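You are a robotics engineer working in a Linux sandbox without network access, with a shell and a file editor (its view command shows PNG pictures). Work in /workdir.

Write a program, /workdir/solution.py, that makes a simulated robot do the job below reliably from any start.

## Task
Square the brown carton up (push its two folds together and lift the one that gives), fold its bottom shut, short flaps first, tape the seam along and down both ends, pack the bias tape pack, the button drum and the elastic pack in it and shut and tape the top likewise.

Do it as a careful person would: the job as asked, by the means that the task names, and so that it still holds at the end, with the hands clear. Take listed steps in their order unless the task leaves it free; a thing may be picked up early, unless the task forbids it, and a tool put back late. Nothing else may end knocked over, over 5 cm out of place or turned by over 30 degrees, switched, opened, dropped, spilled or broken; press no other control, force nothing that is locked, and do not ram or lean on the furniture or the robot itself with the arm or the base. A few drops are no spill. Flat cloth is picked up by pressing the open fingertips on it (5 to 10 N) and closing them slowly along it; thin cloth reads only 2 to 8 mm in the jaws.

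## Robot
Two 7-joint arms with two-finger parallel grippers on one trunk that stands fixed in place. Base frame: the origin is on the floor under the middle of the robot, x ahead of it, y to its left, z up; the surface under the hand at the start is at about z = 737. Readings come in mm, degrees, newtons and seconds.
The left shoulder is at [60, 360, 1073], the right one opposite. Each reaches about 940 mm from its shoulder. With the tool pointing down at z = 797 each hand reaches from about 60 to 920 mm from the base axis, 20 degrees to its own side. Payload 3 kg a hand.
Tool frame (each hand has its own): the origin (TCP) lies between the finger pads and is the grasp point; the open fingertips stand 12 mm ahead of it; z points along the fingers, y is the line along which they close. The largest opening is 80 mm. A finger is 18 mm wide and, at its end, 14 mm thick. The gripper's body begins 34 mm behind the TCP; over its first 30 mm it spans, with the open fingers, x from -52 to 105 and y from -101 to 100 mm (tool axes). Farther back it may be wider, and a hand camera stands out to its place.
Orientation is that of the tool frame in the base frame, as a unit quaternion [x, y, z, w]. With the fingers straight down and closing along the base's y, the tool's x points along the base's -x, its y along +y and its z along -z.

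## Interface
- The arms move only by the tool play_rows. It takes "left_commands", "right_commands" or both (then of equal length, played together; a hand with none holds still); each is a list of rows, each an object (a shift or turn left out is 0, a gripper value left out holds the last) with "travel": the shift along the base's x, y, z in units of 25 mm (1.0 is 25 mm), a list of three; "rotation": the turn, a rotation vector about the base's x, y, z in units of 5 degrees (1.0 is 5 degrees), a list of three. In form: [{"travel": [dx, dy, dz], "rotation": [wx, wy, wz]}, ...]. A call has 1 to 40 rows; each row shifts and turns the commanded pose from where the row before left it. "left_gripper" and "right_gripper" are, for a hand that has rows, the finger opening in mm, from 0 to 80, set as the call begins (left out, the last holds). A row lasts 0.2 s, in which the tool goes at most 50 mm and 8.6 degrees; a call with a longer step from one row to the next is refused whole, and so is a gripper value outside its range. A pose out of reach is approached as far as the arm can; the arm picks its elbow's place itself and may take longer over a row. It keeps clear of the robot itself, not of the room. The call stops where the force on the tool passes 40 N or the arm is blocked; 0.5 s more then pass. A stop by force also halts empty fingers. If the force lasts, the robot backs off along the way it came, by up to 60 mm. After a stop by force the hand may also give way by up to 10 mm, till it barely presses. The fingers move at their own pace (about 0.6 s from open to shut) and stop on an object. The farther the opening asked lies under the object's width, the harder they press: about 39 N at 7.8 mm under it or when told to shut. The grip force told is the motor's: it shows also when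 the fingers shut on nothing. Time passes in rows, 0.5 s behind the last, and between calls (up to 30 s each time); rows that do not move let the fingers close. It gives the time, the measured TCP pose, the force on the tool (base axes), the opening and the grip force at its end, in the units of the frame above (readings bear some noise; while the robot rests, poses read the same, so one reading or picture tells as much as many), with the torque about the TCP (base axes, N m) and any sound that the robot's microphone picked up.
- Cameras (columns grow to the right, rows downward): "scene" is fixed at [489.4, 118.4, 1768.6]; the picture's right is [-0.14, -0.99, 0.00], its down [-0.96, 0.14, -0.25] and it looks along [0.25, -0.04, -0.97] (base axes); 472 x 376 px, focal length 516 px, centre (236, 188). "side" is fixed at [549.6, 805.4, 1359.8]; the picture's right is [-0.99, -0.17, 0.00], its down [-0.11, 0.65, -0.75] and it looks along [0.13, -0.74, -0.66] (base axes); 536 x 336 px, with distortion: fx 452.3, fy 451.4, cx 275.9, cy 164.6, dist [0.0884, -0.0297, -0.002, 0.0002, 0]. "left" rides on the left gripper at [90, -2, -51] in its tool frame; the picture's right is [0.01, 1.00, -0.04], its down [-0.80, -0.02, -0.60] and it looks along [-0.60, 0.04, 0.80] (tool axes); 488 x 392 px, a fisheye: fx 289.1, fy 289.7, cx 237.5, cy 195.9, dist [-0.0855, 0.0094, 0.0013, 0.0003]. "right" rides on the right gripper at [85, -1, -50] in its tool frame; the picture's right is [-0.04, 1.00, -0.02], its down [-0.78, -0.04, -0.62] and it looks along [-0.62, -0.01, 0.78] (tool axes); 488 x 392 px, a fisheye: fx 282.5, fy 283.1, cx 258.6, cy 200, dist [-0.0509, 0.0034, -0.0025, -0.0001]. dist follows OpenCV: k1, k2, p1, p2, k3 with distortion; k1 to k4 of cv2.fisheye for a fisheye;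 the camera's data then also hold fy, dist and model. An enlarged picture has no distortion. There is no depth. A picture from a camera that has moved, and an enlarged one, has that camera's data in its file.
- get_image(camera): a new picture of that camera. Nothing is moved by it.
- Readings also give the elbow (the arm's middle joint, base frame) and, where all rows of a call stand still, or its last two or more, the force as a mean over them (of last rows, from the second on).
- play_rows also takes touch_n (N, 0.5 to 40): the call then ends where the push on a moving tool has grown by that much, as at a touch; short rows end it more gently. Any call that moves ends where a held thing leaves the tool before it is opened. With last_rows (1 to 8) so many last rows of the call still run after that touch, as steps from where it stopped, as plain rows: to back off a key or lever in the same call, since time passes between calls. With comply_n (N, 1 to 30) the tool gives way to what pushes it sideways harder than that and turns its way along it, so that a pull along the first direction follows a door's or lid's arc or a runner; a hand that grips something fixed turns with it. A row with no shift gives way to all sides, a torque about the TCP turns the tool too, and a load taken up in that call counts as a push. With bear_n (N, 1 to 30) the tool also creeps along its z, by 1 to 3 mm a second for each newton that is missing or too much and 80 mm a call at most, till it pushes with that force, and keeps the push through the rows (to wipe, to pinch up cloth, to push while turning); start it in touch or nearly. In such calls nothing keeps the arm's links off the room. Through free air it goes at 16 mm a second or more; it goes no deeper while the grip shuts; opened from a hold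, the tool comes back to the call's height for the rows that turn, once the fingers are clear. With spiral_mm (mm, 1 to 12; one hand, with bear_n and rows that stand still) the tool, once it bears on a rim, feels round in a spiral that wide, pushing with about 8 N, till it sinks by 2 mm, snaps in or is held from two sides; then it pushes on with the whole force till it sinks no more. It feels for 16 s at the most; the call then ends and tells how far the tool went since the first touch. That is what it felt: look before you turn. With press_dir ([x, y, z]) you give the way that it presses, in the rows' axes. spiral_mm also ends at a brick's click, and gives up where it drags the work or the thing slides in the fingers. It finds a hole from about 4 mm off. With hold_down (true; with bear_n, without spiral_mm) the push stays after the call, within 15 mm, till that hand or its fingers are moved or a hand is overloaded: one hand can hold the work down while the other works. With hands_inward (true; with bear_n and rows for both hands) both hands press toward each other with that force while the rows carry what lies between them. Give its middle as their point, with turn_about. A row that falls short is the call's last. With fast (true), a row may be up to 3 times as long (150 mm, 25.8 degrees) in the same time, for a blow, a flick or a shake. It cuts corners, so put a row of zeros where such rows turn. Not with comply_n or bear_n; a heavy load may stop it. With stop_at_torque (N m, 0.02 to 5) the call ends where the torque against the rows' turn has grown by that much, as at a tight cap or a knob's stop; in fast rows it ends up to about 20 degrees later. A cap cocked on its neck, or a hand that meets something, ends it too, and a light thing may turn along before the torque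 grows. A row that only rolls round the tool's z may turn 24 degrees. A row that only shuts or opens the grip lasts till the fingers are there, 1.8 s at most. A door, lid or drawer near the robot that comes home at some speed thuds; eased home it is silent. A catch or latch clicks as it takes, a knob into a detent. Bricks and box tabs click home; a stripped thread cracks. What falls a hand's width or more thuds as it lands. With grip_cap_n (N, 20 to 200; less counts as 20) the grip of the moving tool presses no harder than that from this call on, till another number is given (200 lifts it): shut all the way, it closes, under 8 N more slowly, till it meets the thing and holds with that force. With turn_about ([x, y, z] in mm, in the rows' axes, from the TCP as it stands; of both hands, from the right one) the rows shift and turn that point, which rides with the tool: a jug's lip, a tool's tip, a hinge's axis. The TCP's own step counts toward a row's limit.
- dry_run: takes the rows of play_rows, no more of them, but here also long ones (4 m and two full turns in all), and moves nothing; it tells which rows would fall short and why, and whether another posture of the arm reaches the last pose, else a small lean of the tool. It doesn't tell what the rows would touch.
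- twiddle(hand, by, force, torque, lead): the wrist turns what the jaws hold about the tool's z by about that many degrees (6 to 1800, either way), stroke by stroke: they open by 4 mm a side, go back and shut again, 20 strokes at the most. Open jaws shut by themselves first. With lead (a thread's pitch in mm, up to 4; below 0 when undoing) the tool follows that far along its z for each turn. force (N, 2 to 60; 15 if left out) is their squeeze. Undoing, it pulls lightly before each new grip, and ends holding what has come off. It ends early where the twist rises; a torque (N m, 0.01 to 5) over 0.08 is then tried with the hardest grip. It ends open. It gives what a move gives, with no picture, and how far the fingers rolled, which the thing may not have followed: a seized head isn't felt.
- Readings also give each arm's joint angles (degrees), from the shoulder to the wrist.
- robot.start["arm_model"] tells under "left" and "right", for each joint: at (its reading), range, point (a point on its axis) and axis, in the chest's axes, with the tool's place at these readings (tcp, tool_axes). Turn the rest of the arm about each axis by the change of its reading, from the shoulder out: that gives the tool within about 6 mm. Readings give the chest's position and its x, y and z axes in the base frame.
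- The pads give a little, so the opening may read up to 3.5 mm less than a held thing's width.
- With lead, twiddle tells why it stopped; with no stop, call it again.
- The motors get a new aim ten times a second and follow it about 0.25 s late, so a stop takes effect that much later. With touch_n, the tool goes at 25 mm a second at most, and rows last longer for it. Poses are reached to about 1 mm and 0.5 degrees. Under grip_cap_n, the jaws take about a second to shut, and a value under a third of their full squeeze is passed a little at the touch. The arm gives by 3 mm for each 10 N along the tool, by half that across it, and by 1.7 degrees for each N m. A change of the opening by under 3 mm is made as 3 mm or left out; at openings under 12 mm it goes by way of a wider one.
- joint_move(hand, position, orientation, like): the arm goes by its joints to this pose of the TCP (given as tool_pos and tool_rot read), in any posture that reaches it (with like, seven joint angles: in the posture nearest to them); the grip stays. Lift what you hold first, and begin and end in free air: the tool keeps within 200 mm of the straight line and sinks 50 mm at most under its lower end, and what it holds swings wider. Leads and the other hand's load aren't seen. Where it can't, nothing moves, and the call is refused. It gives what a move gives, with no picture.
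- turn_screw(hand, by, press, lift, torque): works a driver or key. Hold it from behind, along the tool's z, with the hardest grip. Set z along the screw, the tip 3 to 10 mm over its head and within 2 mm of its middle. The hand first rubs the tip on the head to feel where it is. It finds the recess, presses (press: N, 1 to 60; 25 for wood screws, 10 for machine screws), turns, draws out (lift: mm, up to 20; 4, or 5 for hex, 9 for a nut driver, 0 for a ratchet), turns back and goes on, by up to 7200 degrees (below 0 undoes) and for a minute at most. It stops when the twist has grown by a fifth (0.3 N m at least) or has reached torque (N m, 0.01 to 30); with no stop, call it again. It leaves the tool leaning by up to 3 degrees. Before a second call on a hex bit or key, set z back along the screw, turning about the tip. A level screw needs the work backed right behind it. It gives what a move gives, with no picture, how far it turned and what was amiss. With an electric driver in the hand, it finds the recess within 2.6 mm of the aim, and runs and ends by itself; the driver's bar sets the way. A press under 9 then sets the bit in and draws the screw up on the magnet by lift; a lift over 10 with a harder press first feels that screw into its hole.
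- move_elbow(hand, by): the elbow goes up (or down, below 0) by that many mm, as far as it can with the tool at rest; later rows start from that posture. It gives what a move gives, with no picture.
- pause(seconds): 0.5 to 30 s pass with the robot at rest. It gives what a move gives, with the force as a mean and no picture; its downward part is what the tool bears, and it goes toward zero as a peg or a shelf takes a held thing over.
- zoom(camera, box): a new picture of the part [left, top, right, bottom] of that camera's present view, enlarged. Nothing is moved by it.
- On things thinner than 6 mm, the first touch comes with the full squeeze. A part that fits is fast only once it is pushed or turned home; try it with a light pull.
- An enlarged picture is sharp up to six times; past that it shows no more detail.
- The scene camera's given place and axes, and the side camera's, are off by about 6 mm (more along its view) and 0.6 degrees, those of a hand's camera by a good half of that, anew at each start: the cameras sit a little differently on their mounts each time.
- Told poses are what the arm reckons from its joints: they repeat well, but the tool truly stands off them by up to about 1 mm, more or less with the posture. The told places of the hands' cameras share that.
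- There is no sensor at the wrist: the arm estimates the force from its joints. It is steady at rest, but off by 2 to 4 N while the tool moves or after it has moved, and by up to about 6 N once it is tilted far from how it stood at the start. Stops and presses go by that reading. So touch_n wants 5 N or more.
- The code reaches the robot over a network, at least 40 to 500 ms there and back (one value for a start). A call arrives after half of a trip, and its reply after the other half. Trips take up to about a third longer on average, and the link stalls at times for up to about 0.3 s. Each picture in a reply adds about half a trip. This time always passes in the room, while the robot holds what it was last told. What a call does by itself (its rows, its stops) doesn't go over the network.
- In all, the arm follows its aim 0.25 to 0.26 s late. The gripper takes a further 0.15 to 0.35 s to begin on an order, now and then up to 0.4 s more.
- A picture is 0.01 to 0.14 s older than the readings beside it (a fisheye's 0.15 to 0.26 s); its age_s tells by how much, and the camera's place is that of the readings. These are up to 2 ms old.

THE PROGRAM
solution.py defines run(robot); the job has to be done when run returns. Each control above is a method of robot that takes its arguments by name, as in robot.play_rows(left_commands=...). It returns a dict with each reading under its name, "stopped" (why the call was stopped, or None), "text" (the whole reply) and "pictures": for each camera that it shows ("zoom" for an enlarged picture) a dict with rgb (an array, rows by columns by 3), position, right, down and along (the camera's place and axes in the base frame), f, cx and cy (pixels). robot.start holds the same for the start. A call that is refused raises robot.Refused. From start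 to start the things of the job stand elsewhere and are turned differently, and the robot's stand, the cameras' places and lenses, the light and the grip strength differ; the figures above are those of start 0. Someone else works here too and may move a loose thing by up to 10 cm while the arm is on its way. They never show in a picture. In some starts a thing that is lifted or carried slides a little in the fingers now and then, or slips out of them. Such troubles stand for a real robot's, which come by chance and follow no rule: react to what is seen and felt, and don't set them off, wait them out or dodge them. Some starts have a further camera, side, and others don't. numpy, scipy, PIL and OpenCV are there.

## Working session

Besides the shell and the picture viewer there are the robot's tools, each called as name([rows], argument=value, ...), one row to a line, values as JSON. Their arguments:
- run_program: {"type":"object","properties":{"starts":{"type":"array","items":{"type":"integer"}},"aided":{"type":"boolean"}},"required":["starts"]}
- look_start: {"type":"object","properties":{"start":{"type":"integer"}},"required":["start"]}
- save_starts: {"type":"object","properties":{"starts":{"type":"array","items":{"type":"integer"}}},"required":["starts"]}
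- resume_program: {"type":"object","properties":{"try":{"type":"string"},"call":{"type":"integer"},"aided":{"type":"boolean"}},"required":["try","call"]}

Start 0 reads:
time_s: 0.0
left_tool_pos: [514.8, 302.0, 1033.8]
left_tool_rot: [0.0, 1.0, 0.0, 0.001]
left_wrist_force: [0.0, 0.0, 0.0]
left_ft_torque: [0.0, 0.0, 0.0]
left_grip_width: 80.1
left_gripper_force: 0.1
left_joint angles: [2.7, -12.7, 4.5, 138.6, 1.2, 54.0, 6.3]
left_elbow: [70.0, 353.1, 1398.9]
right_tool_pos: [516.7, -148.3, 1074.7]
right_tool_rot: [0.0, 1.0, 0.0, 0.0]
right_wrist_force: [0.0, 0.0, 0.0]
right_ft_torque: [0.0, 0.0, 0.0]
right_grip_width: 80.1
right_gripper_force: 0.0
right_joint angles: [19.0, -7.6, 5.7, 126.8, 0.9, 60.8, 24.2]
right_elbow: [93.9, -339.0, 1397.1]
chest position: [-0.0, -0.1, 1073.0]
chest axes: [[1.0, 0.0, 0.0], [0.0, 1.0, 0.0], [0.0, 0.0, 1.0]]
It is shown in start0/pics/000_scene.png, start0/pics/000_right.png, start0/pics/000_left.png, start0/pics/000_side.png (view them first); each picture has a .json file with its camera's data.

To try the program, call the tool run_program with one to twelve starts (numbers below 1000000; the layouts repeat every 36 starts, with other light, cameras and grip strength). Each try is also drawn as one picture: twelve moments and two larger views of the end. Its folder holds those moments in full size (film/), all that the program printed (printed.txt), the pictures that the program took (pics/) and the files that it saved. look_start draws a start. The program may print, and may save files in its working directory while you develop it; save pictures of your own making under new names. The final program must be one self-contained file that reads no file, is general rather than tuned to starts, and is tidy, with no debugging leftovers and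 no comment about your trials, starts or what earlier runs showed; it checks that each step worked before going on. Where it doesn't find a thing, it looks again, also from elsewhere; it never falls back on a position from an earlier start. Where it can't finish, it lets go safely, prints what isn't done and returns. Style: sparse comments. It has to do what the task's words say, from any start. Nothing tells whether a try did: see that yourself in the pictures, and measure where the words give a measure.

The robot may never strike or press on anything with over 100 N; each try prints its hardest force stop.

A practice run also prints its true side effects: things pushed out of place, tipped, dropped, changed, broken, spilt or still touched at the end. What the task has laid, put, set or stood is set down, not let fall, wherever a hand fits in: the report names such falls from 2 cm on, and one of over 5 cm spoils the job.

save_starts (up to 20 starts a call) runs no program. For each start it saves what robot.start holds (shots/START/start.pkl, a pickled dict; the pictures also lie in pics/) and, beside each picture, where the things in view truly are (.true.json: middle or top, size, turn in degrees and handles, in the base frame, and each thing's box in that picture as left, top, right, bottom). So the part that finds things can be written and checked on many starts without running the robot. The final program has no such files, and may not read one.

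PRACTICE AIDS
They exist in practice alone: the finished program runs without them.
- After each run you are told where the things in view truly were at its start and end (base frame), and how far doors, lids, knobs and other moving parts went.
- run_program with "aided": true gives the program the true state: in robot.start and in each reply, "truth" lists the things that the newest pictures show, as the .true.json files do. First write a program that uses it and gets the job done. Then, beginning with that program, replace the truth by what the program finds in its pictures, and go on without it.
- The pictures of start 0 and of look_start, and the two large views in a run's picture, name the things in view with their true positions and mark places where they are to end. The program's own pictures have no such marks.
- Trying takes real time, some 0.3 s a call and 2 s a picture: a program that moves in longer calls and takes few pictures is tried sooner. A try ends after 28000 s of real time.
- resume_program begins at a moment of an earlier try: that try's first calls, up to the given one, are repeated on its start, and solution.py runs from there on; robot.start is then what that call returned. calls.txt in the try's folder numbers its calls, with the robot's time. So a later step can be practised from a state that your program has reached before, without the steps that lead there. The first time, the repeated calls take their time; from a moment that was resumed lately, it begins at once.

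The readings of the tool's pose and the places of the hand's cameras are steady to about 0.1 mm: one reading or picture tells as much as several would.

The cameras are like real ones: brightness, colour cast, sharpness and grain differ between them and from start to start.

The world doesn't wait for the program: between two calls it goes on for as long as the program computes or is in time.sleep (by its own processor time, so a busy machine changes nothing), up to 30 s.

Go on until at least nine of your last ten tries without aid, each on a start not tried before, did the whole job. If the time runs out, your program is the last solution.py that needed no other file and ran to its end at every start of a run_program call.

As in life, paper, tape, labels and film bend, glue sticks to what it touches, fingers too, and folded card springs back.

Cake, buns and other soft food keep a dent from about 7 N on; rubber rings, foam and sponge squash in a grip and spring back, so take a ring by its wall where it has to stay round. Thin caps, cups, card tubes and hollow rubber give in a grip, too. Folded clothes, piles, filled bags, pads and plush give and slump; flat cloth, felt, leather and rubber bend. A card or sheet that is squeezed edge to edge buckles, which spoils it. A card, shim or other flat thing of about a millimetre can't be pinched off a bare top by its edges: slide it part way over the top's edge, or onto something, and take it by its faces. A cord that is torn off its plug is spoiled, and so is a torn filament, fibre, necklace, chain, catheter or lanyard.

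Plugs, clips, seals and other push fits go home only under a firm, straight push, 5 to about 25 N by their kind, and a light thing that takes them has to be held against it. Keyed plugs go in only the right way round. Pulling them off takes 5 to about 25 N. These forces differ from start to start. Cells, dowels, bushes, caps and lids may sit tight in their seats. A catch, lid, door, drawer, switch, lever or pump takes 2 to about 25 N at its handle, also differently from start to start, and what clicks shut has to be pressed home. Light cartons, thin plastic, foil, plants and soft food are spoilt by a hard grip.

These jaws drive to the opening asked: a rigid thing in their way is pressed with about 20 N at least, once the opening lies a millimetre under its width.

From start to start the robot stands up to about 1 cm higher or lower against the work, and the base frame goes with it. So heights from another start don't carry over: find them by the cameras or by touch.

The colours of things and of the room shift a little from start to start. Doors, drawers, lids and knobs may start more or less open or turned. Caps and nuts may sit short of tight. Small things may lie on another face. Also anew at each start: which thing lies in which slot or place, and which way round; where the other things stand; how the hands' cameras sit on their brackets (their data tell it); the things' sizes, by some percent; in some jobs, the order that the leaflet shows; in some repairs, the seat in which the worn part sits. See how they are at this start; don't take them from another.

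```bash
cd /workdir; ls -laR . | head -60; cat start0/pics/*.json; nproc; free -g
```

```text
.:
total 16
drwxr-xr-x  4 agent agent 4096 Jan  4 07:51 .
drwxr-xr-x 22 root  root  4096 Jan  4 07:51 ..
drwxr-xr-x  2 agent agent 4096 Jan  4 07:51 pics
drwxr-xr-x  3 agent agent 4096 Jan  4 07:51 start0

./pics:
total 8
drwxr-xr-x 2 agent agent 4096 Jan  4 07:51 .
drwxr-xr-x 4 agent agent 4096 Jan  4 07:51 ..

./start0:
total 12
drwxr-xr-x 3 agent agent 4096 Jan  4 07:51 .
drwxr-xr-x 4 agent agent 4096 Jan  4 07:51 ..
drwxr-xr-x 2 agent agent 4096 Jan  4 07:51 pics

./start0/pics:
total 1148
drwxr-xr-x 2 agent agent   4096 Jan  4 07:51 .
drwxr-xr-x 3 agent agent   4096 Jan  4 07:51 ..
-rw-r--r-- 1 agent agent    273 Jan  1  1970 000_left.json
-rw-r--r-- 1 agent agent 289001 Jan  1  1970 000_left.png
-rw-r--r-- 1 agent agent    275 Jan  1  1970 000_right.json
-rw-r--r-- 1 agent agent 268237 Jan  1  1970 000_right.png
-rw-r--r-- 1 agent agent    193 Jan  1  1970 000_scene.json
-rw-r--r-- 1 agent agent 303332 Jan  1  1970 000_scene.png
-rw-r--r-- 1 agent agent    274 Jan  1  1970 000_side.json
-rw-r--r-- 1 agent agent 281041 Jan  1  1970 000_side.png
{"position": [424.5, 299.8, 1083.4], "right": [-0.0052, 0.9992, 0.0393], "down": [0.8004, -0.0194, 0.5991], "along": [0.5994, 0.0346, -0.7997], "f": 289.1, "cx": 237.5, "cy": 195.9, "fy": 289.7, "dist": [-0.0855, 0.0094, 0.0013, 0.0003], "model": "fisheye", "age_s": 0.185}{"position": [432.3, -149.5, 1125.2], "right": [0.0376, 0.9991, 0.0201], "down": [0.7816, -0.042, 0.6224], "along": [0.6226, -0.0076, -0.7825], "f": 282.5, "cx": 258.6, "cy": 200.0, "fy": 283.1, "dist": [-0.0509, 0.0034, -0.0025, -0.0001], "model": "fisheye", "age_s": 0.196}{"position": [489.4, 118.4, 1768.6], "right": [-0.141, -0.99, 0.0], "down": [-0.958, 0.1365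, -0.2522], "along": [0.2496, -0.0356, -0.9677], "f": 516.5, "cx": 236.0, "cy": 188.0, "age_s": 0.076}{"position": [549.6, 805.4, 1359.8], "right": [-0.9851, -0.172, 0.0], "down": [-0.1132, 0.6484, -0.7529], "along": [0.1295, -0.7416, -0.6582], "f": 452.3, "cx": 275.9, "cy": 164.6, "fy": 451.4, "dist": [0.0884, -0.0297, -0.002, 0.0002, 0], "model": "radial", "age_s": 0.113}2
               total        used        free      shared  buff/cache   available
Mem:               3           0           3           0           0           3
Swap:              0           0           0
```

View /workdir/start0/pics/000_scene.png

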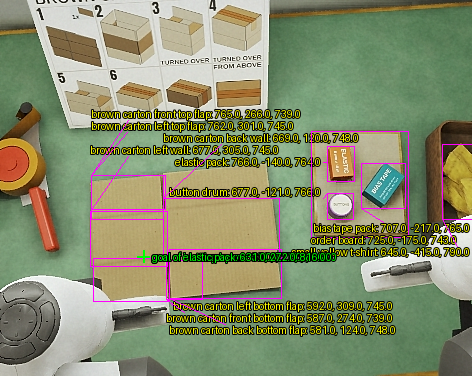

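View /workdir/start0/pics/000_side.png

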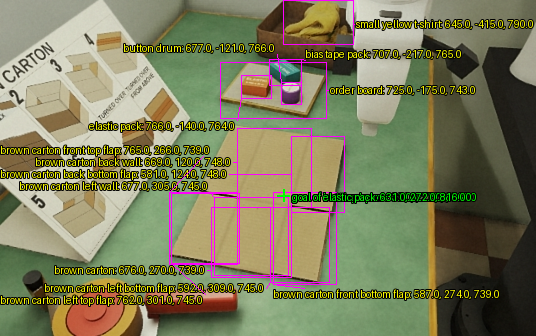

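View /workdir/start0/pics/000_left.png

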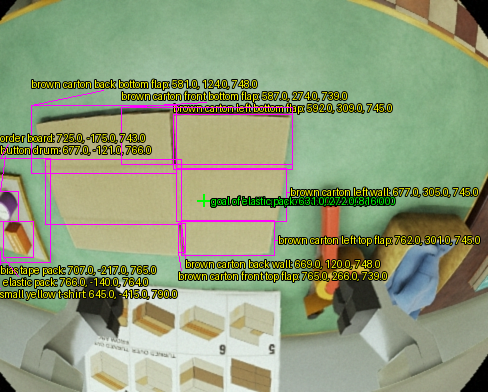

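View /workdir/start0/pics/000_right.png

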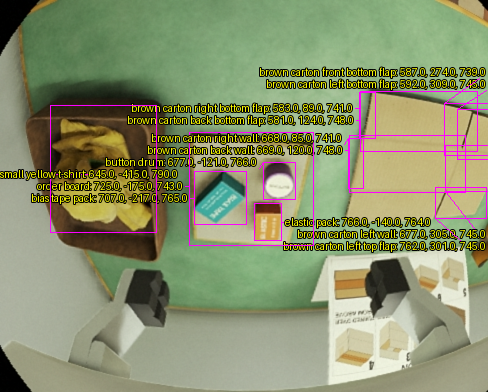

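save_starts(starts=[0,1,2,3,4,5,6,7,8,9,10,11,12,13,14,15,16,17])

```text
shots/0: start.pkl, pics/000_scene.true.json, pics/000_right.true.json, pics/000_left.true.json, pics/000_side.true.json
shots/1: start.pkl, pics/000_scene.true.json, pics/000_right.true.json, pics/000_left.true.json, pics/000_side.true.json
shots/2: start.pkl, pics/000_scene.true.json, pics/000_right.true.json, pics/000_left.true.json, pics/000_side.true.json
shots/3: start.pkl, pics/000_scene.true.json, pics/000_right.true.json, pics/000_left.true.json, pics/000_side.true.json
shots/4: start.pkl, pics/000_scene.true.json, pics/000_right.true.json, pics/000_left.true.json, pics/000_side.true.json
shots/5: start.pkl, pics/000_scene.true.json, pics/000_right.true.json, pics/000_left.true.json, pics/000_side.true.json
shots/6: start.pkl, pics/000_scene.true.json, pics/000_right.true.json, pics/000_left.true.json, pics/000_side.true.json
shots/7: start.pkl, pics/000_scene.true.json, pics/000_right.true.json, pics/000_left.true.json, pics/000_side.true.json
shots/8: start.pkl, pics/000_scene.true.json, pics/000_right.true.json, pics/000_left.true.json, pics/000_side.true.json
shots/9: start.pkl, pics/000_scene.true.json, pics/000_right.true.json, pics/000_left.true.json, pics/000_side.true.json
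shots/10: start.pkl, pics/000_scene.true.json, pics/000_right.true.json, pics/000_left.true.json, pics/000_side.true.json
shots/11: start.pkl, pics/000_scene.true.json, pics/000_right.true.json, pics/000_left.true.json, pics/000_side.true.json
shots/12: start.pkl, pics/000_scene.true.json, pics/000_right.true.json, pics/000_left.true.json, pics/000_side.true.json
shots/13: start.pkl, pics/000_scene.true.json, pics/000_right.true.json, pics/000_left.true.json, pics/000_side.true.json
shots/14: start.pkl, pics/000_scene.true.json, pics/000_right.true.json, pics/000_left.true.json, pics/000_side.true.json
shots/15: start.pkl, pics/000_scene.true.json, pics/000_right.true.json, pics/000_left.true.json, pics/000_side.true.json
shots/16: start.pkl, pics/000_scene.true.json, pics/000_right.true.json, pics/000_left.true.json, pics/000_side.true.json
shots/17: start.pkl, pics/000_scene.true.json, pics/000_right.true.json, pics/000_left.true.json, pics/000_side.true.json
```

```bash
cd /workdir; ls -R shots/0 pics | head -50; for f in shots/0/pics/*scene*.true.json; do cat $f; done
```

```text
pics:

shots/0:
pics
start.pkl

shots/0/pics:
000_left.json
000_left.png
000_left.true.json
000_right.json
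000_right.png
000_right.true.json
000_scene.json
000_scene.png
000_scene.true.json
000_side.json
000_side.png
000_side.true.json
{"time_s": 0.0, "things": [{"name": "brown carton", "centre": [676.0, 270.0, 739.0], "size": [220.0, 101.0, 4.0], "yaw": -92.0, "tilt": 0, "foot_top_z": [737.0, 741.0]}, {"name": "bias tape pack", "centre": [707.0, -217.0, 765.0], "size": [75.0, 48.0, 32.0], "yaw": -46.0, "tilt": 0, "foot_top_z": [749.0, 781.0], "box": [361, 163, 405, 208]}, {"name": "brown carton inside", "top": [631.0, 272.0, 816.0], "size": [208.0, 138.0], "yaw": -92.0}, {"name": "button drum", "centre": [677.0, -121.0, 766.0], "size": [48.0, 48.0, 34.0], "yaw": -99.0, "tilt": 0, "foot_top_z": [749.0, 783.0], "box": [327, 193, 353, 219]}, {"name": "elastic pack", "centre": [766.0, -140.0, 764.0], "size": [64.0, 43.0, 30.0], "yaw": 176.0, "tilt": 0, "foot_top_z": [749.0, 779.0], "box": [327, 146, 354, 181]}, {"name": "brown carton left bottom flap", "centre": [592.0, 309.0, 745.0], "handles": [[562.0, 286.0, 746.0]], "moves": "turns", "axis": [-0.04, -1.0, 0.03], "pivot": [631.0, 307.0, 745.0], "now": 0.0, "shut_open": [90.0, 0.0], "box": [93, 258, 169, 301]}, {"name": "brown carton front bottom flap", "centre": [587.0, 274.0, 739.0], "handles": [[559.0, 311.0, 739.0]], "moves": "turns", "axis": [0.04, 1.0, 0.0], "pivot": [625.0, 272.0, 739.0], "now": 0.0, "shut_open": [90.0, 0.0], "box": [166, 260, 202, 299]}, {"name": "brown carton left wall", "centre": [677.0, 305.0, 745.0], "moves": "turns", "axis": [-1.0, 0.04, 0.0], "pivot": [674.0, 230.0, 746.0], "now": 2.0, "shut_open": [90.0, 0.0], "box": [90, 211, 167, 266]}, {"name": "brown carton back bottom flap", "centre": [581.0, 124.0, 748.0], "handles": [[549.0, 90.0, 748.0]], "moves": "turns", "axis": [-0.04, -1.0, 0.0], "pivot":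 [619.0, 122.0, 748.0], "now": 0.0, "shut_open": [90.0, 0.0], "box": [169, 249, 281, 298]}, {"name": "brown carton right bottom flap", "centre": [583.0, 89.0, 741.0], "handles": [[554.0, 114.0, 741.0]], "moves": "turns", "axis": [0.04, 1.0, -0.03], "pivot": [621.0, 87.0, 741.0], "now": -0.0, "shut_open": [90.0, 0.0]}, {"name": "brown carton back wall", "centre": [669.0, 120.0, 748.0], "moves": "turns", "axis": [-1.0, 0.04, 0.0], "pivot": [665.0, 10.0, 746.0], "now": 178.0, "shut_open": [90.0, 0.0], "box": [163, 198, 279, 260]}, {"name": "brown carton left top flap", "centre": [762.0, 301.0, 745.0], "handles": [[792.0, 300.0, 745.0]], "moves": "turns", "axis": [0.04, 1.0, -0.03], "pivot": [724.0, 303.0, 745.0], "now": 0.0, "shut_open": [90.0, 0.0], "box": [91, 175, 163, 219]}, {"name": "brown carton front top flap", "centre": [765.0, 266.0, 739.0], "handles": [[794.0, 265.0, 739.0]], "moves": "turns", "axis": [-0.04, -1.0, 0.0], "pivot": [726.0, 268.0, 739.0], "now": 0.0, "shut_open": [90.0, 0.0], "box": [91, 175, 165, 209]}, {"name": "order board", "centre": [725.0, -175.0, 743.0], "size": [188.0, 224.0, 12.0], "yaw": -99.0, "tilt": 0, "foot_top_z": [737.0, 749.0], "box": [311, 131, 408, 237]}, {"name": "brown carton right wall", "centre": [668.0, 85.0, 741.0], "moves": "turns", "axis": [-1.0, 0.04, 0.0], "pivot": [671.0, 160.0, 741.0], "now": 2.0, "shut_open": [90.0, 0.0]}, {"name": "small yellow t-shirt", "centre": [645.0, -415.0, 790.0], "corners": [[770.0, -393.0, 767.0], [710.0, -327.0, 760.0], [534.0, -464.0, 762.0], [575.0, -504.0, 763.0]], "top_z": 869.0, "own_corners": [[634.0, -493.0, 760.0], [640.0, -421.0, 760.0], [752.0, -387.0, 760.0], [559.0, -453.0, 760.0]], "lies_open": 0.2, "neck": [685.0, -337.0, 764.0], "box": [442, 144, 472, 219]}]}
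```

```bash
cd /workdir; cat > t1.py <<'E'
import json,glob,pickle
for s in range(18):
    T={}
    for f in glob.glob(f'shots/{s}/pics/*.true.json'):
        for t in json.load(open(f))['things']: T[t['name']]=t
    if s==0:
        for t in T.values(): print(t)
        d=pickle.load(open('shots/0/start.pkl','rb'))
        for k,v in d.items():
            if k!='pictures': print(k,v)
    print('==',s)
    for n,t in T.items():
        if 'flap' in n or 'wall' in n: continue
        print('  ',n,t.get('centre',t.get('top')),t.get('size'),t.get('yaw'),t.get('foot_top_z'),t.get('handles'))
E
python3 t1.py
python3 -c "
from PIL import Image
W=Image.new('RGB',(472*4,376*3))
for s in range(12):
    W.paste(Image.open(f'shots/{s}/pics/000_scene.png'),((s%4)*472,(s//4)*376))
W.save('m.png')"; pip list 2>/dev/null
```

```text
{'name': 'brown carton', 'centre': [676.0, 270.0, 739.0], 'size': [220.0, 101.0, 4.0], 'yaw': -92.0, 'tilt': 0, 'foot_top_z': [737.0, 741.0]}
{'name': 'bias tape pack', 'centre': [707.0, -217.0, 765.0], 'size': [75.0, 48.0, 32.0], 'yaw': -46.0, 'tilt': 0, 'foot_top_z': [749.0, 781.0], 'box': [-24, 196, -1, 237]}
{'name': 'brown carton inside', 'top': [631.0, 272.0, 816.0], 'size': [208.0, 138.0], 'yaw': -92.0}
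{'name': 'button drum', 'centre': [677.0, -121.0, 766.0], 'size': [48.0, 48.0, 34.0], 'yaw': -99.0, 'tilt': 0, 'foot_top_z': [749.0, 783.0], 'box': [-7, 191, 18, 221]}
{'name': 'elastic pack', 'centre': [766.0, -140.0, 764.0], 'size': [64.0, 43.0, 30.0], 'yaw': 176.0, 'tilt': 0, 'foot_top_z': [749.0, 779.0], 'box': [3, 221, 33, 257]}
{'name': 'brown carton left bottom flap', 'centre': [592.0, 309.0, 745.0], 'handles': [[562.0, 286.0, 746.0]], 'moves': 'turns', 'axis': [-0.04, -1.0, 0.03], 'pivot': [631.0, 307.0, 745.0], 'now': 0.0, 'shut_open': [90.0, 0.0], 'box': [173, 114, 292, 169]}
{'name': 'brown carton front bottom flap', 'centre': [587.0, 274.0, 739.0], 'handles': [[559.0, 311.0, 739.0]], 'moves': 'turns', 'axis': [0.04, 1.0, 0.0], 'pivot': [625.0, 272.0, 739.0], 'now': 0.0, 'shut_open': [90.0, 0.0], 'box': [121, 107, 292, 164]}
{'name': 'brown carton left wall', 'centre': [677.0, 305.0, 745.0], 'moves': 'turns', 'axis': [-1.0, 0.04, 0.0], 'pivot': [674.0, 230.0, 746.0], 'now': 2.0, 'shut_open': [90.0, 0.0], 'box': [176, 168, 286, 221]}
{'name': 'brown carton back bottom flap', 'centre': [581.0, 124.0, 748.0], 'handles': [[549.0, 90.0, 748.0]], 'moves': 'turns', 'axis': [-0.04, -1.0, 0.0], 'pivot': [619.0, 122.0, 748.0], 'now': 0.0, 'shut_open': [90.0, 0.0], 'box': [31, 105, 176, 173]}
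{'name': 'brown carton right bottom flap', 'centre': [583.0, 89.0, 741.0], 'handles': [[554.0, 114.0, 741.0]], 'moves': 'turns', 'axis': [0.04, 1.0, -0.03], 'pivot': [621.0, 87.0, 741.0], 'now': -0.0, 'shut_open': [90.0, 0.0]}
{'name': 'brown carton back wall', 'centre': [669.0, 120.0, 748.0], 'moves': 'turns', 'axis': [-1.0, 0.04, 0.0], 'pivot': [665.0, 10.0, 746.0], 'now': 178.0, 'shut_open': [90.0, 0.0], 'box': [45, 159, 181, 224]}
{'name': 'brown carton left top flap', 'centre': [762.0, 301.0, 745.0], 'handles': [[792.0, 300.0, 745.0]], 'moves': 'turns', 'axis': [0.04, 1.0, -0.03], 'pivot': [724.0, 303.0, 745.0], 'now': 0.0, 'shut_open': [90.0, 0.0], 'box': [181, 220, 274, 255]}
{'name': 'brown carton front top flap', 'centre': [765.0, 266.0, 739.0], 'handles': [[794.0, 265.0, 739.0]], 'moves': 'turns', 'axis': [-0.04, -1.0, 0.0], 'pivot': [726.0, 268.0, 739.0], 'now': 0.0, 'shut_open': [90.0, 0.0], 'box': [178, 223, 185, 252]}
{'name': 'order board', 'centre': [725.0, -175.0, 743.0], 'size': [188.0, 224.0, 12.0], 'yaw': -99.0, 'tilt': 0, 'foot_top_z': [737.0, 749.0], 'box': [-33, 158, 50, 262]}
{'name': 'brown carton right wall', 'centre': [668.0, 85.0, 741.0], 'moves': 'turns', 'axis': [-1.0, 0.04, 0.0], 'pivot': [671.0, 160.0, 741.0], 'now': 2.0, 'shut_open': [90.0, 0.0]}
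{'name': 'small yellow t-shirt', 'centre': [645.0, -415.0, 790.0], 'corners': [[770.0, -393.0, 767.0], [710.0, -327.0, 760.0], [534.0, -464.0, 762.0], [575.0, -504.0, 763.0]], 'top_z': 869.0, 'own_corners': [[634.0, -493.0, 760.0], [640.0, -421.0, 760.0], [752.0, -387.0, 760.0], [559.0, -453.0, 760.0]], 'lies_open': 0.2, 'neck': [685.0, -337.0, 764.0], 'box': [-61, 185, -45, 229]}
stopped None
text time_s: 0.0
left_tool_pos: [514.8, 302.0, 1033.8]
left_tool_rot: [0.0, 1.0, 0.0, 0.001]
left_wrist_force: [0.0, 0.0, 0.0]
left_ft_torque: [0.0, 0.0, 0.0]
left_grip_width: 80.1
left_gripper_force: 0.1
left_joint angles: [2.7, -12.7, 4.5, 138.6, 1.2, 54.0, 6.3]
left_elbow: [70.0, 353.1, 1398.9]
right_tool_pos: [516.7, -148.3, 1074.7]
right_tool_rot: [0.0, 1.0, 0.0, 0.0]
right_wrist_force: [0.0, 0.0, 0.0]
right_ft_torque: [0.0, 0.0, 0.0]
right_grip_width: 80.1
right_gripper_force: 0.0
right_joint angles: [19.0, -7.6, 5.7, 126.8, 0.9, 60.8, 24.2]
right_elbow: [93.9, -339.0, 1397.1]
chest position: [-0.0, -0.1, 1073.0]
chest axes: [[1.0, 0.0, 0.0], [0.0, 1.0, 0.0], [0.0, 0.0, 1.0]]
time_s 0.0
left_tool_pos [514.8, 302.0, 1033.8]
left_tool_rot [0.0, 1.0, 0.0, 0.001]
left_wrist_force [0.0, 0.0, 0.0]
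left_ft_torque [0.0, 0.0, 0.0]
left_grip_width 80.1
left_gripper_force 0.1
left_joint angles [2.7, -12.7, 4.5, 138.6, 1.2, 54.0, 6.3]
left_elbow [70.0, 353.1, 1398.9]
right_tool_pos [516.7, -148.3, 1074.7]
right_tool_rot [0.0, 1.0, 0.0, 0.0]
right_wrist_force [0.0, 0.0, 0.0]
right_ft_torque [0.0, 0.0, 0.0]
right_grip_width 80.1
right_gripper_force 0.0
right_joint angles [19.0, -7.6, 5.7, 126.8, 0.9, 60.8, 24.2]
right_elbow [93.9, -339.0, 1397.1]
chest position [-0.0, -0.1, 1073.0]
chest axes [[1.0, 0.0, 0.0], [0.0, 1.0, 0.0], [0.0, 0.0, 1.0]]
arm_model {'left': {'at': [2.69, -12.72, 4.46, 138.64, 1.22, 53.98, 6.29], 'range': [[-164.0, 164.0], [-99.0, 99.0], [-164.0, 164.0], [6.0, 174.0], [-164.0, 164.0], [-33.0, 179.0], [-209.0, 119.0]], 'point': [[60.0, 360.0, 0.0], [60.0, 360.0, 0.0], [-9.5, 363.3, 308.2], [70.3, 353.1, 326.4], [427.2, 311.8, 167.7], [427.2, 311.8, 167.7], [514.8, 302.0, 60.8]], 'axis': [[0.0, 0.0, -1.0], [0.0469, 0.9989, 0.0], [0.22, -0.0103, -0.9755], [0.1225, 0.9923, 0.0171], [-0.8046, 0.0892, 0.5871], [0.1101, 0.9939, -0.0002], [-0.0012, 0.0003, 1.0]], 'slides': [False, False, False, False, False, False, False], 'tcp': [514.9, 302.0, -39.2], 'tool_axes': [[-1.0, 0.0006, -0.0012], [0.0006, 1.0, -0.0003], [0.0012, -0.0003, -1.0]]}, 'right': {'at': [18.96, -7.65, 5.73, 126.81, 0.86, 60.84, 24.19], 'range': [[-164.0, 164.0], [-99.0, 99.0], [-164.0, 164.0], [6.0, 174.0], [-164.0, 164.0], [-33.0, 179.0], [-209.0, 119.0]], 'point': [[60.0, -360.0, 0.0], [60.0, -360.0, 0.0], [20.2, -373.7, 313.2], [94.5, -339.4, 324.1], [436.4, -184.3, 208.8], [436.4, -184.3, 208.8], [516.6, -148.3, 101.8]], 'axis': [[0.0, 0.0, 1.0], [-0.3249, 0.9457, 0.0], [-0.1259, -0.0432, 0.9911], [-0.4168, 0.9089, -0.0133], [0.7962, 0.358, -0.4878], [-0.4102, 0.912, -0.0002], [-0.0004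, -0.0004, -1.0]], 'slides': [False, False, False, False, False, False, False], 'tcp': [516.6, -148.3, 1.8], 'tool_axes': [[-1.0, -0.0004, 0.0004], [-0.0004, 1.0, -0.0004], [-0.0004, -0.0004, -1.0]]}}
== 0
   brown carton [676.0, 270.0, 739.0] [220.0, 101.0, 4.0] -92.0 [737.0, 741.0] None
   bias tape pack [707.0, -217.0, 765.0] [75.0, 48.0, 32.0] -46.0 [749.0, 781.0] None
   brown carton inside [631.0, 272.0, 816.0] [208.0, 138.0] -92.0 None None
   button drum [677.0, -121.0, 766.0] [48.0, 48.0, 34.0] -99.0 [749.0, 783.0] None
   elastic pack [766.0, -140.0, 764.0] [64.0, 43.0, 30.0] 176.0 [749.0, 779.0] None
   order board [725.0, -175.0, 743.0] [188.0, 224.0, 12.0] -99.0 [737.0, 749.0] None
   small yellow t-shirt [645.0, -415.0, 790.0] None None None None
== 1
   brown carton [611.0, 143.0, 749.0] [220.0, 101.0, 4.0] -97.0 [747.0, 750.0] None
   bias tape pack [610.0, -323.0, 774.0] [72.0, 46.0, 31.0] -122.0 [758.0, 789.0] None
   brown carton inside [567.0, 148.0, 825.0] [208.0, 138.0] -97.0 None None
   button drum [553.0, -251.0, 775.0] [50.0, 50.0, 33.0] 112.0 [758.0, 791.0] None
   elastic pack [667.0, -256.0, 773.0] [62.0, 41.0, 29.0] 54.0 [758.0, 787.0] None
   order board [614.0, -286.0, 753.0] [192.0, 220.0, 11.0] -92.0 [747.0, 758.0] None
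   red tape gun [578.0, 400.0, 776.0] [307.0, 125.0, 58.0] 20.0 [747.0, 805.0] [[496.0, 352.0, 776.0]]
== 2
   bias tape pack [686.0, -218.0, 756.0] [65.0, 42.0, 28.0] -125.0 [742.0, 770.0] None
   brown carton inside [672.0, 257.0, 809.0] [208.0, 138.0] -178.0 None None
   button drum [629.0, -138.0, 757.0] [50.0, 50.0, 30.0] -90.0 [742.0, 772.0] None
   elastic pack [716.0, -143.0, 755.0] [56.0, 37.0, 26.0] -170.0 [742.0, 768.0] None
   order board [679.0, -182.0, 736.0] [180.0, 198.0, 11.0] -90.0 [730.0, 742.0] None
   small yellow t-shirt [721.0, -423.0, 783.0] None None None None
   dark willow basket [730.0, -427.0, 769.0] [313.0, 247.0, 77.0] 0.0 [730.0, 808.0] None
== 3
   bias tape pack [705.0, -201.0, 770.0] [73.0, 47.0, 31.0] -10.0 [754.0, 785.0] None
   brown carton inside [659.0, 294.0, 821.0] [208.0, 138.0] -105.0 None None
   button drum [659.0, -107.0, 769.0] [51.0, 51.0, 30.0] 107.0 [754.0, 784.0] None
   elastic pack [749.0, -135.0, 769.0] [62.0, 41.0, 29.0] -45.0 [754.0, 783.0] None
   order board [714.0, -169.0, 749.0] [170.0, 202.0, 11.0] -86.0 [743.0, 754.0] None
   small yellow t-shirt [703.0, -389.0, 795.0] None None None None
== 4
   brown carton [579.0, 228.0, 738.0] [220.0, 101.0, 4.0] -94.0 [736.0, 739.0] None
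   bias tape pack [488.0, -190.0, 762.0] [69.0, 44.0, 29.0] -108.0 [747.0, 776.0] None
   brown carton inside [535.0, 231.0, 814.0] [208.0, 138.0] -94.0 None None
   button drum [576.0, -132.0, 762.0] [47.0, 47.0, 31.0] 177.0 [747.0, 778.0] None
   elastic pack [565.0, -238.0, 761.0] [59.0, 39.0, 28.0] -109.0 [747.0, 774.0] None
   order board [527.0, -178.0, 741.0] [194.0, 194.0, 11.0] 177.0 [736.0, 747.0] None
   red tape gun [703.0, 429.0, 765.0] [307.0, 125.0, 58.0] 3.0 [736.0, 794.0] [[610.0, 408.0, 765.0]]
== 5
   brown carton [665.0, 221.0, 743.0] [220.0, 101.0, 4.0] -74.0 [741.0, 744.0] None
   bias tape pack [756.0, -217.0, 767.0] [74.0, 48.0, 32.0] -15.0 [751.0, 783.0] None
   brown carton inside [622.0, 209.0, 819.0] [208.0, 138.0] -74.0 None None
   button drum [733.0, -134.0, 766.0] [47.0, 47.0, 30.0] -81.0 [751.0, 781.0] None
   elastic pack [833.0, -148.0, 766.0] [64.0, 42.0, 30.0] 102.0 [751.0, 781.0] None
   order board [777.0, -176.0, 746.0] [181.0, 225.0, 10.0] -89.0 [741.0, 751.0] None
   red tape gun [767.0, 497.0, 770.0] [307.0, 125.0, 58.0] 25.0 [741.0, 799.0] [[689.0, 442.0, 770.0]]
== 6
   brown carton [647.0, 207.0, 750.0] [220.0, 101.0, 4.0] -95.0 [748.0, 752.0] None
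   bias tape pack [655.0, -208.0, 774.0] [65.0, 42.0, 28.0] -60.0 [760.0, 788.0] None
   brown carton inside [603.0, 210.0, 827.0] [208.0, 138.0] -95.0 None None
   button drum [608.0, -113.0, 776.0] [52.0, 52.0, 32.0] -100.0 [760.0, 792.0] None
   elastic pack [717.0, -121.0, 773.0] [56.0, 37.0, 26.0] -16.0 [760.0, 786.0] None
   order board [650.0, -166.0, 754.0] [185.0, 208.0, 12.0] -100.0 [748.0, 760.0] None
   small yellow t-shirt [670.0, -428.0, 801.0] None None None None
   dark willow basket [679.0, -433.0, 788.0] [296.0, 237.0, 81.0] -11.0 [748.0, 829.0] None
== 7
   brown carton [715.0, 242.0, 738.0] [220.0, 101.0, 4.0] -105.0 [736.0, 740.0] None
   bias tape pack [730.0, -165.0, 763.0] [71.0, 45.0, 30.0] 12.0 [748.0, 778.0] None
   brown carton inside [672.0, 253.0, 815.0] [208.0, 138.0] -105.0 None None
   button drum [716.0, -83.0, 763.0] [50.0, 50.0, 30.0] -112.0 [748.0, 778.0] None
   elastic pack [792.0, -106.0, 762.0] [61.0, 40.0, 28.0] 138.0 [748.0, 776.0] None
   order board [747.0, -138.0, 742.0] [166.0, 197.0, 12.0] -112.0 [736.0, 748.0] None
   small yellow t-shirt [775.0, -384.0, 789.0] None None None None
   dark willow basket [784.0, -388.0, 776.0] [300.0, 228.0, 80.0] -2.0 [736.0, 817.0] None
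== 8
   bias tape pack [611.0, -92.0, 761.0] [66.0, 43.0, 28.0] -155.0 [747.0, 775.0] None
   brown carton inside [593.0, 324.0, 814.0] [208.0, 138.0] -173.0 None None
   button drum [545.0, -29.0, 762.0] [52.0, 52.0, 31.0] -135.0 [747.0, 778.0] None
   elastic pack [642.0, 5.0, 760.0] [57.0, 38.0, 26.0] 15.0 [747.0, 773.0] None
   order board [609.0, -53.0, 741.0] [180.0, 212.0, 12.0] -71.0 [735.0, 747.0] None
   red tape gun [593.0, 606.0, 764.0] [307.0, 125.0, 58.0] -13.0 [735.0, 793.0] [[498.0, 610.0, 764.0]]
   small yellow t-shirt [749.0, -293.0, 787.0] None None None None
== 9
   brown carton [626.0, 177.0, 746.0] [220.0, 101.0, 4.0] -82.0 [744.0, 748.0] None
   bias tape pack [595.0, -203.0, 771.0] [72.0, 46.0, 31.0] -173.0 [755.0, 786.0] None
   brown carton inside [582.0, 171.0, 823.0] [208.0, 138.0] -82.0 None None
   button drum [669.0, -146.0, 772.0] [48.0, 48.0, 34.0] -167.0 [755.0, 789.0] None
   elastic pack [673.0, -267.0, 770.0] [62.0, 41.0, 29.0] -89.0 [755.0, 784.0] None
   red tape gun [606.0, 396.0, 773.0] [307.0, 125.0, 58.0] 11.0 [744.0, 802.0] [[518.0, 361.0, 773.0]]
   order board [635.0, -209.0, 750.0] [192.0, 219.0, 11.0] -167.0 [744.0, 755.0] None
   carton leaflet [918.0, 193.0, 877.0] [420.0, 193.0, 265.0] -89.0 [744.0, 1010.0] None
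== 10
   brown carton [602.0, 113.0, 741.0] [220.0, 101.0, 4.0] -102.0 [739.0, 743.0] None
   bias tape pack [539.0, -314.0, 765.0] [65.0, 42.0, 28.0] -154.0 [751.0, 779.0] None
   brown carton inside [558.0, 122.0, 818.0] [208.0, 138.0] -102.0 None None
   button drum [518.0, -250.0, 766.0] [51.0, 51.0, 31.0] -75.0 [751.0, 782.0] None
   elastic pack [624.0, -238.0, 764.0] [56.0, 37.0, 26.0] 11.0 [751.0, 777.0] None
   order board [566.0, -271.0, 745.0] [171.0, 201.0, 12.0] -91.0 [739.0, 751.0] None
   red tape gun [738.0, 436.0, 768.0] [307.0, 125.0, 58.0] -22.0 [739.0, 797.0] [[645.0, 455.0, 768.0]]
== 11
   brown carton [683.0, 298.0, 747.0] [220.0, 101.0, 4.0] -94.0 [745.0, 748.0] None
   bias tape pack [836.0, -50.0, 772.0] [73.0, 47.0, 31.0] 100.0 [757.0, 788.0] None
   brown carton inside [638.0, 301.0, 823.0] [208.0, 138.0] -94.0 None None
   button drum [892.0, -105.0, 773.0] [47.0, 47.0, 32.0] 38.0 [757.0, 789.0] None
   elastic pack [774.0, -103.0, 771.0] [62.0, 42.0, 29.0] -64.0 [757.0, 786.0] None
   small yellow t-shirt [725.0, -335.0, 798.0] None None None None
   dark willow basket [735.0, -338.0, 784.0] [291.0, 222.0, 79.0] 0.0 [745.0, 824.0] None
   order board [832.0, -79.0, 751.0] [177.0, 205.0, 12.0] 95.0 [745.0, 757.0] None
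== 12
   brown carton [678.0, 104.0, 734.0] [220.0, 101.0, 4.0] -114.0 [732.0, 735.0] None
   bias tape pack [637.0, -335.0, 757.0] [66.0, 43.0, 28.0] -58.0 [743.0, 771.0] None
   brown carton inside [637.0, 122.0, 810.0] [208.0, 138.0] -114.0 None None
   button drum [724.0, -289.0, 758.0] [48.0, 48.0, 30.0] 98.0 [743.0, 773.0] None
   elastic pack [720.0, -406.0, 756.0] [57.0, 38.0, 26.0] -93.0 [743.0, 769.0] None
   red tape gun [772.0, 321.0, 761.0] [307.0, 125.0, 58.0] 8.0 [732.0, 790.0] [[681.0, 291.0, 761.0]]
== 13
   bias tape pack [785.0, -203.0, 771.0] [71.0, 45.0, 30.0] -92.0 [756.0, 786.0] None
   brown carton inside [625.0, 226.0, 823.0] [208.0, 138.0] -147.0 None None
   button drum [714.0, -266.0, 772.0] [50.0, 50.0, 31.0] -79.0 [756.0, 787.0] None
   elastic pack [693.0, -160.0, 770.0] [60.0, 40.0, 28.0] 103.0 [756.0, 784.0] None
   order board [748.0, -200.0, 750.0] [166.0, 225.0, 11.0] 17.0 [745.0, 756.0] None
== 14
   bias tape pack [639.0, -140.0, 767.0] [71.0, 45.0, 30.0] -154.0 [752.0, 782.0] None
   brown carton inside [526.0, 200.0, 820.0] [208.0, 138.0] -135.0 None None
   button drum [680.0, -214.0, 767.0] [51.0, 51.0, 31.0] -156.0 [752.0, 783.0] None
   elastic pack [572.0, -218.0, 766.0] [60.0, 40.0, 28.0] -69.0 [752.0, 780.0] None
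   order board [636.0, -179.0, 747.0] [187.0, 199.0, 10.0] 83.0 [742.0, 752.0] None
   red tape gun [619.0, 475.0, 771.0] [307.0, 125.0, 58.0] 0.0 [742.0, 800.0] [[525.0, 458.0, 771.0]]
   small yellow t-shirt [603.0, -427.0, 792.0] None None None None
   dark willow basket [612.0, -430.0, 777.0] [286.0, 244.0, 71.0] -2.0 [742.0, 813.0] None
   carton leaflet [914.0, 172.0, 874.0] [420.0, 193.0, 265.0] -97.0 [742.0, 1007.0] None
== 15
   brown carton [567.0, 348.0, 748.0] [220.0, 101.0, 4.0] -96.0 [746.0, 750.0] None
   bias tape pack [626.0, -84.0, 772.0] [70.0, 45.0, 30.0] 68.0 [757.0, 787.0] None
   brown carton inside [523.0, 353.0, 825.0] [208.0, 138.0] -96.0 None None
   button drum [691.0, -19.0, 772.0] [50.0, 50.0, 31.0] -12.0 [757.0, 788.0] None
   elastic pack [704.0, -115.0, 771.0] [60.0, 40.0, 28.0] -82.0 [757.0, 785.0] None
   order board [663.0, -59.0, 752.0] [169.0, 201.0, 11.0] -170.0 [746.0, 757.0] None
   small yellow t-shirt [786.0, -290.0, 799.0] None None None None
== 16
   bias tape pack [685.0, -59.0, 760.0] [69.0, 44.0, 29.0] 175.0 [745.0, 775.0] None
   brown carton inside [634.0, 330.0, 812.0] [208.0, 138.0] -128.0 None None
   button drum [699.0, -160.0, 761.0] [47.0, 47.0, 32.0] -156.0 [745.0, 777.0] None
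   elastic pack [634.0, -131.0, 759.0] [59.0, 39.0, 27.0] -39.0 [745.0, 773.0] None
   order board [678.0, -106.0, 740.0] [187.0, 198.0, 11.0] 82.0 [734.0, 745.0] None
== 17
   bias tape pack [488.0, -80.0, 771.0] [71.0, 46.0, 31.0] -99.0 [756.0, 787.0] None
   brown carton inside [616.0, 246.0, 823.0] [208.0, 138.0] 151.0 None None
   button drum [594.0, -51.0, 772.0] [45.0, 45.0, 31.0] 168.0 [756.0, 787.0] None
   elastic pack [559.0, -134.0, 770.0] [61.0, 41.0, 29.0] -100.0 [756.0, 785.0] None
   order board [536.0, -91.0, 750.0] [194.0, 208.0, 11.0] 168.0 [745.0, 756.0] None
   small yellow t-shirt [556.0, -359.0, 796.0] None None None None
```

View /workdir/m.png

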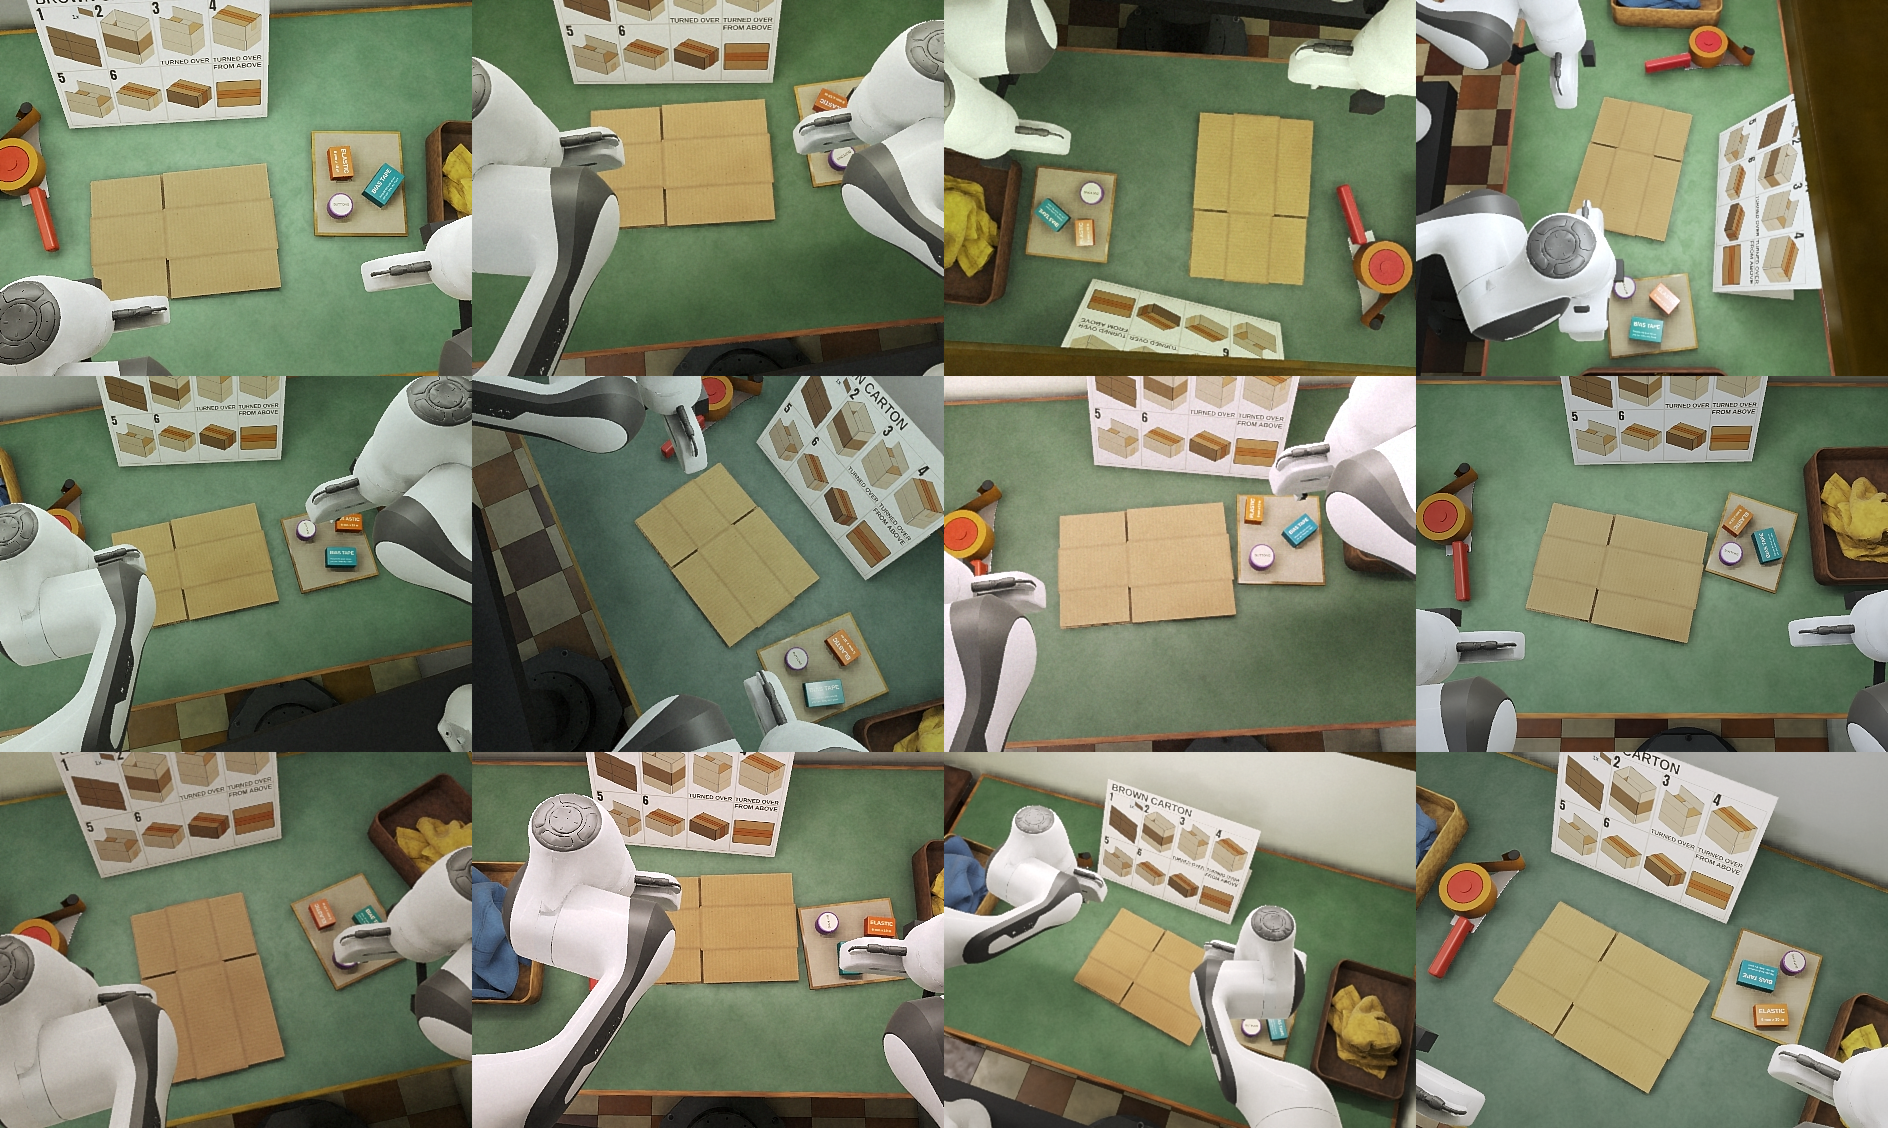

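```bash
cd /workdir; cat > solution.py <<'E'
import numpy as np, pickle
def run(robot):
    r=robot.zoom(camera='scene',box=[30,0,280,135])
    print(r.keys()); print(r['text'])
    r=robot.zoom(camera='side',box=[0,240,220,336])
    r=robot.play_rows(left_commands=[{'travel':[1,1.5,-0.5]}]*6,right_commands=[{'travel':[0,0,0]}]*6)
    print(r.keys(), r['pictures'].keys()); print(r['text'])
    r=robot.get_image(camera='left')
    print(r.keys(), r['pictures'].keys()); print(r['text'])
    print(r.get('truth'))
    r=robot.zoom(camera='left',box=[120,60,360,330])
    print({k:v for k,v in r['pictures']['zoom'].items() if k!='rgb'},r['pictures']['zoom']['rgb'].shape)
    r=robot.zoom(camera='scene',box=[0,90,110,260])
    r=robot.dry_run(left_commands=[{'travel':[10,1.5,-0.5]}]*3)
    print(r)
    print([a for a in dir(robot) if not a.startswith('_')])
E
```

```text
(no output)
```

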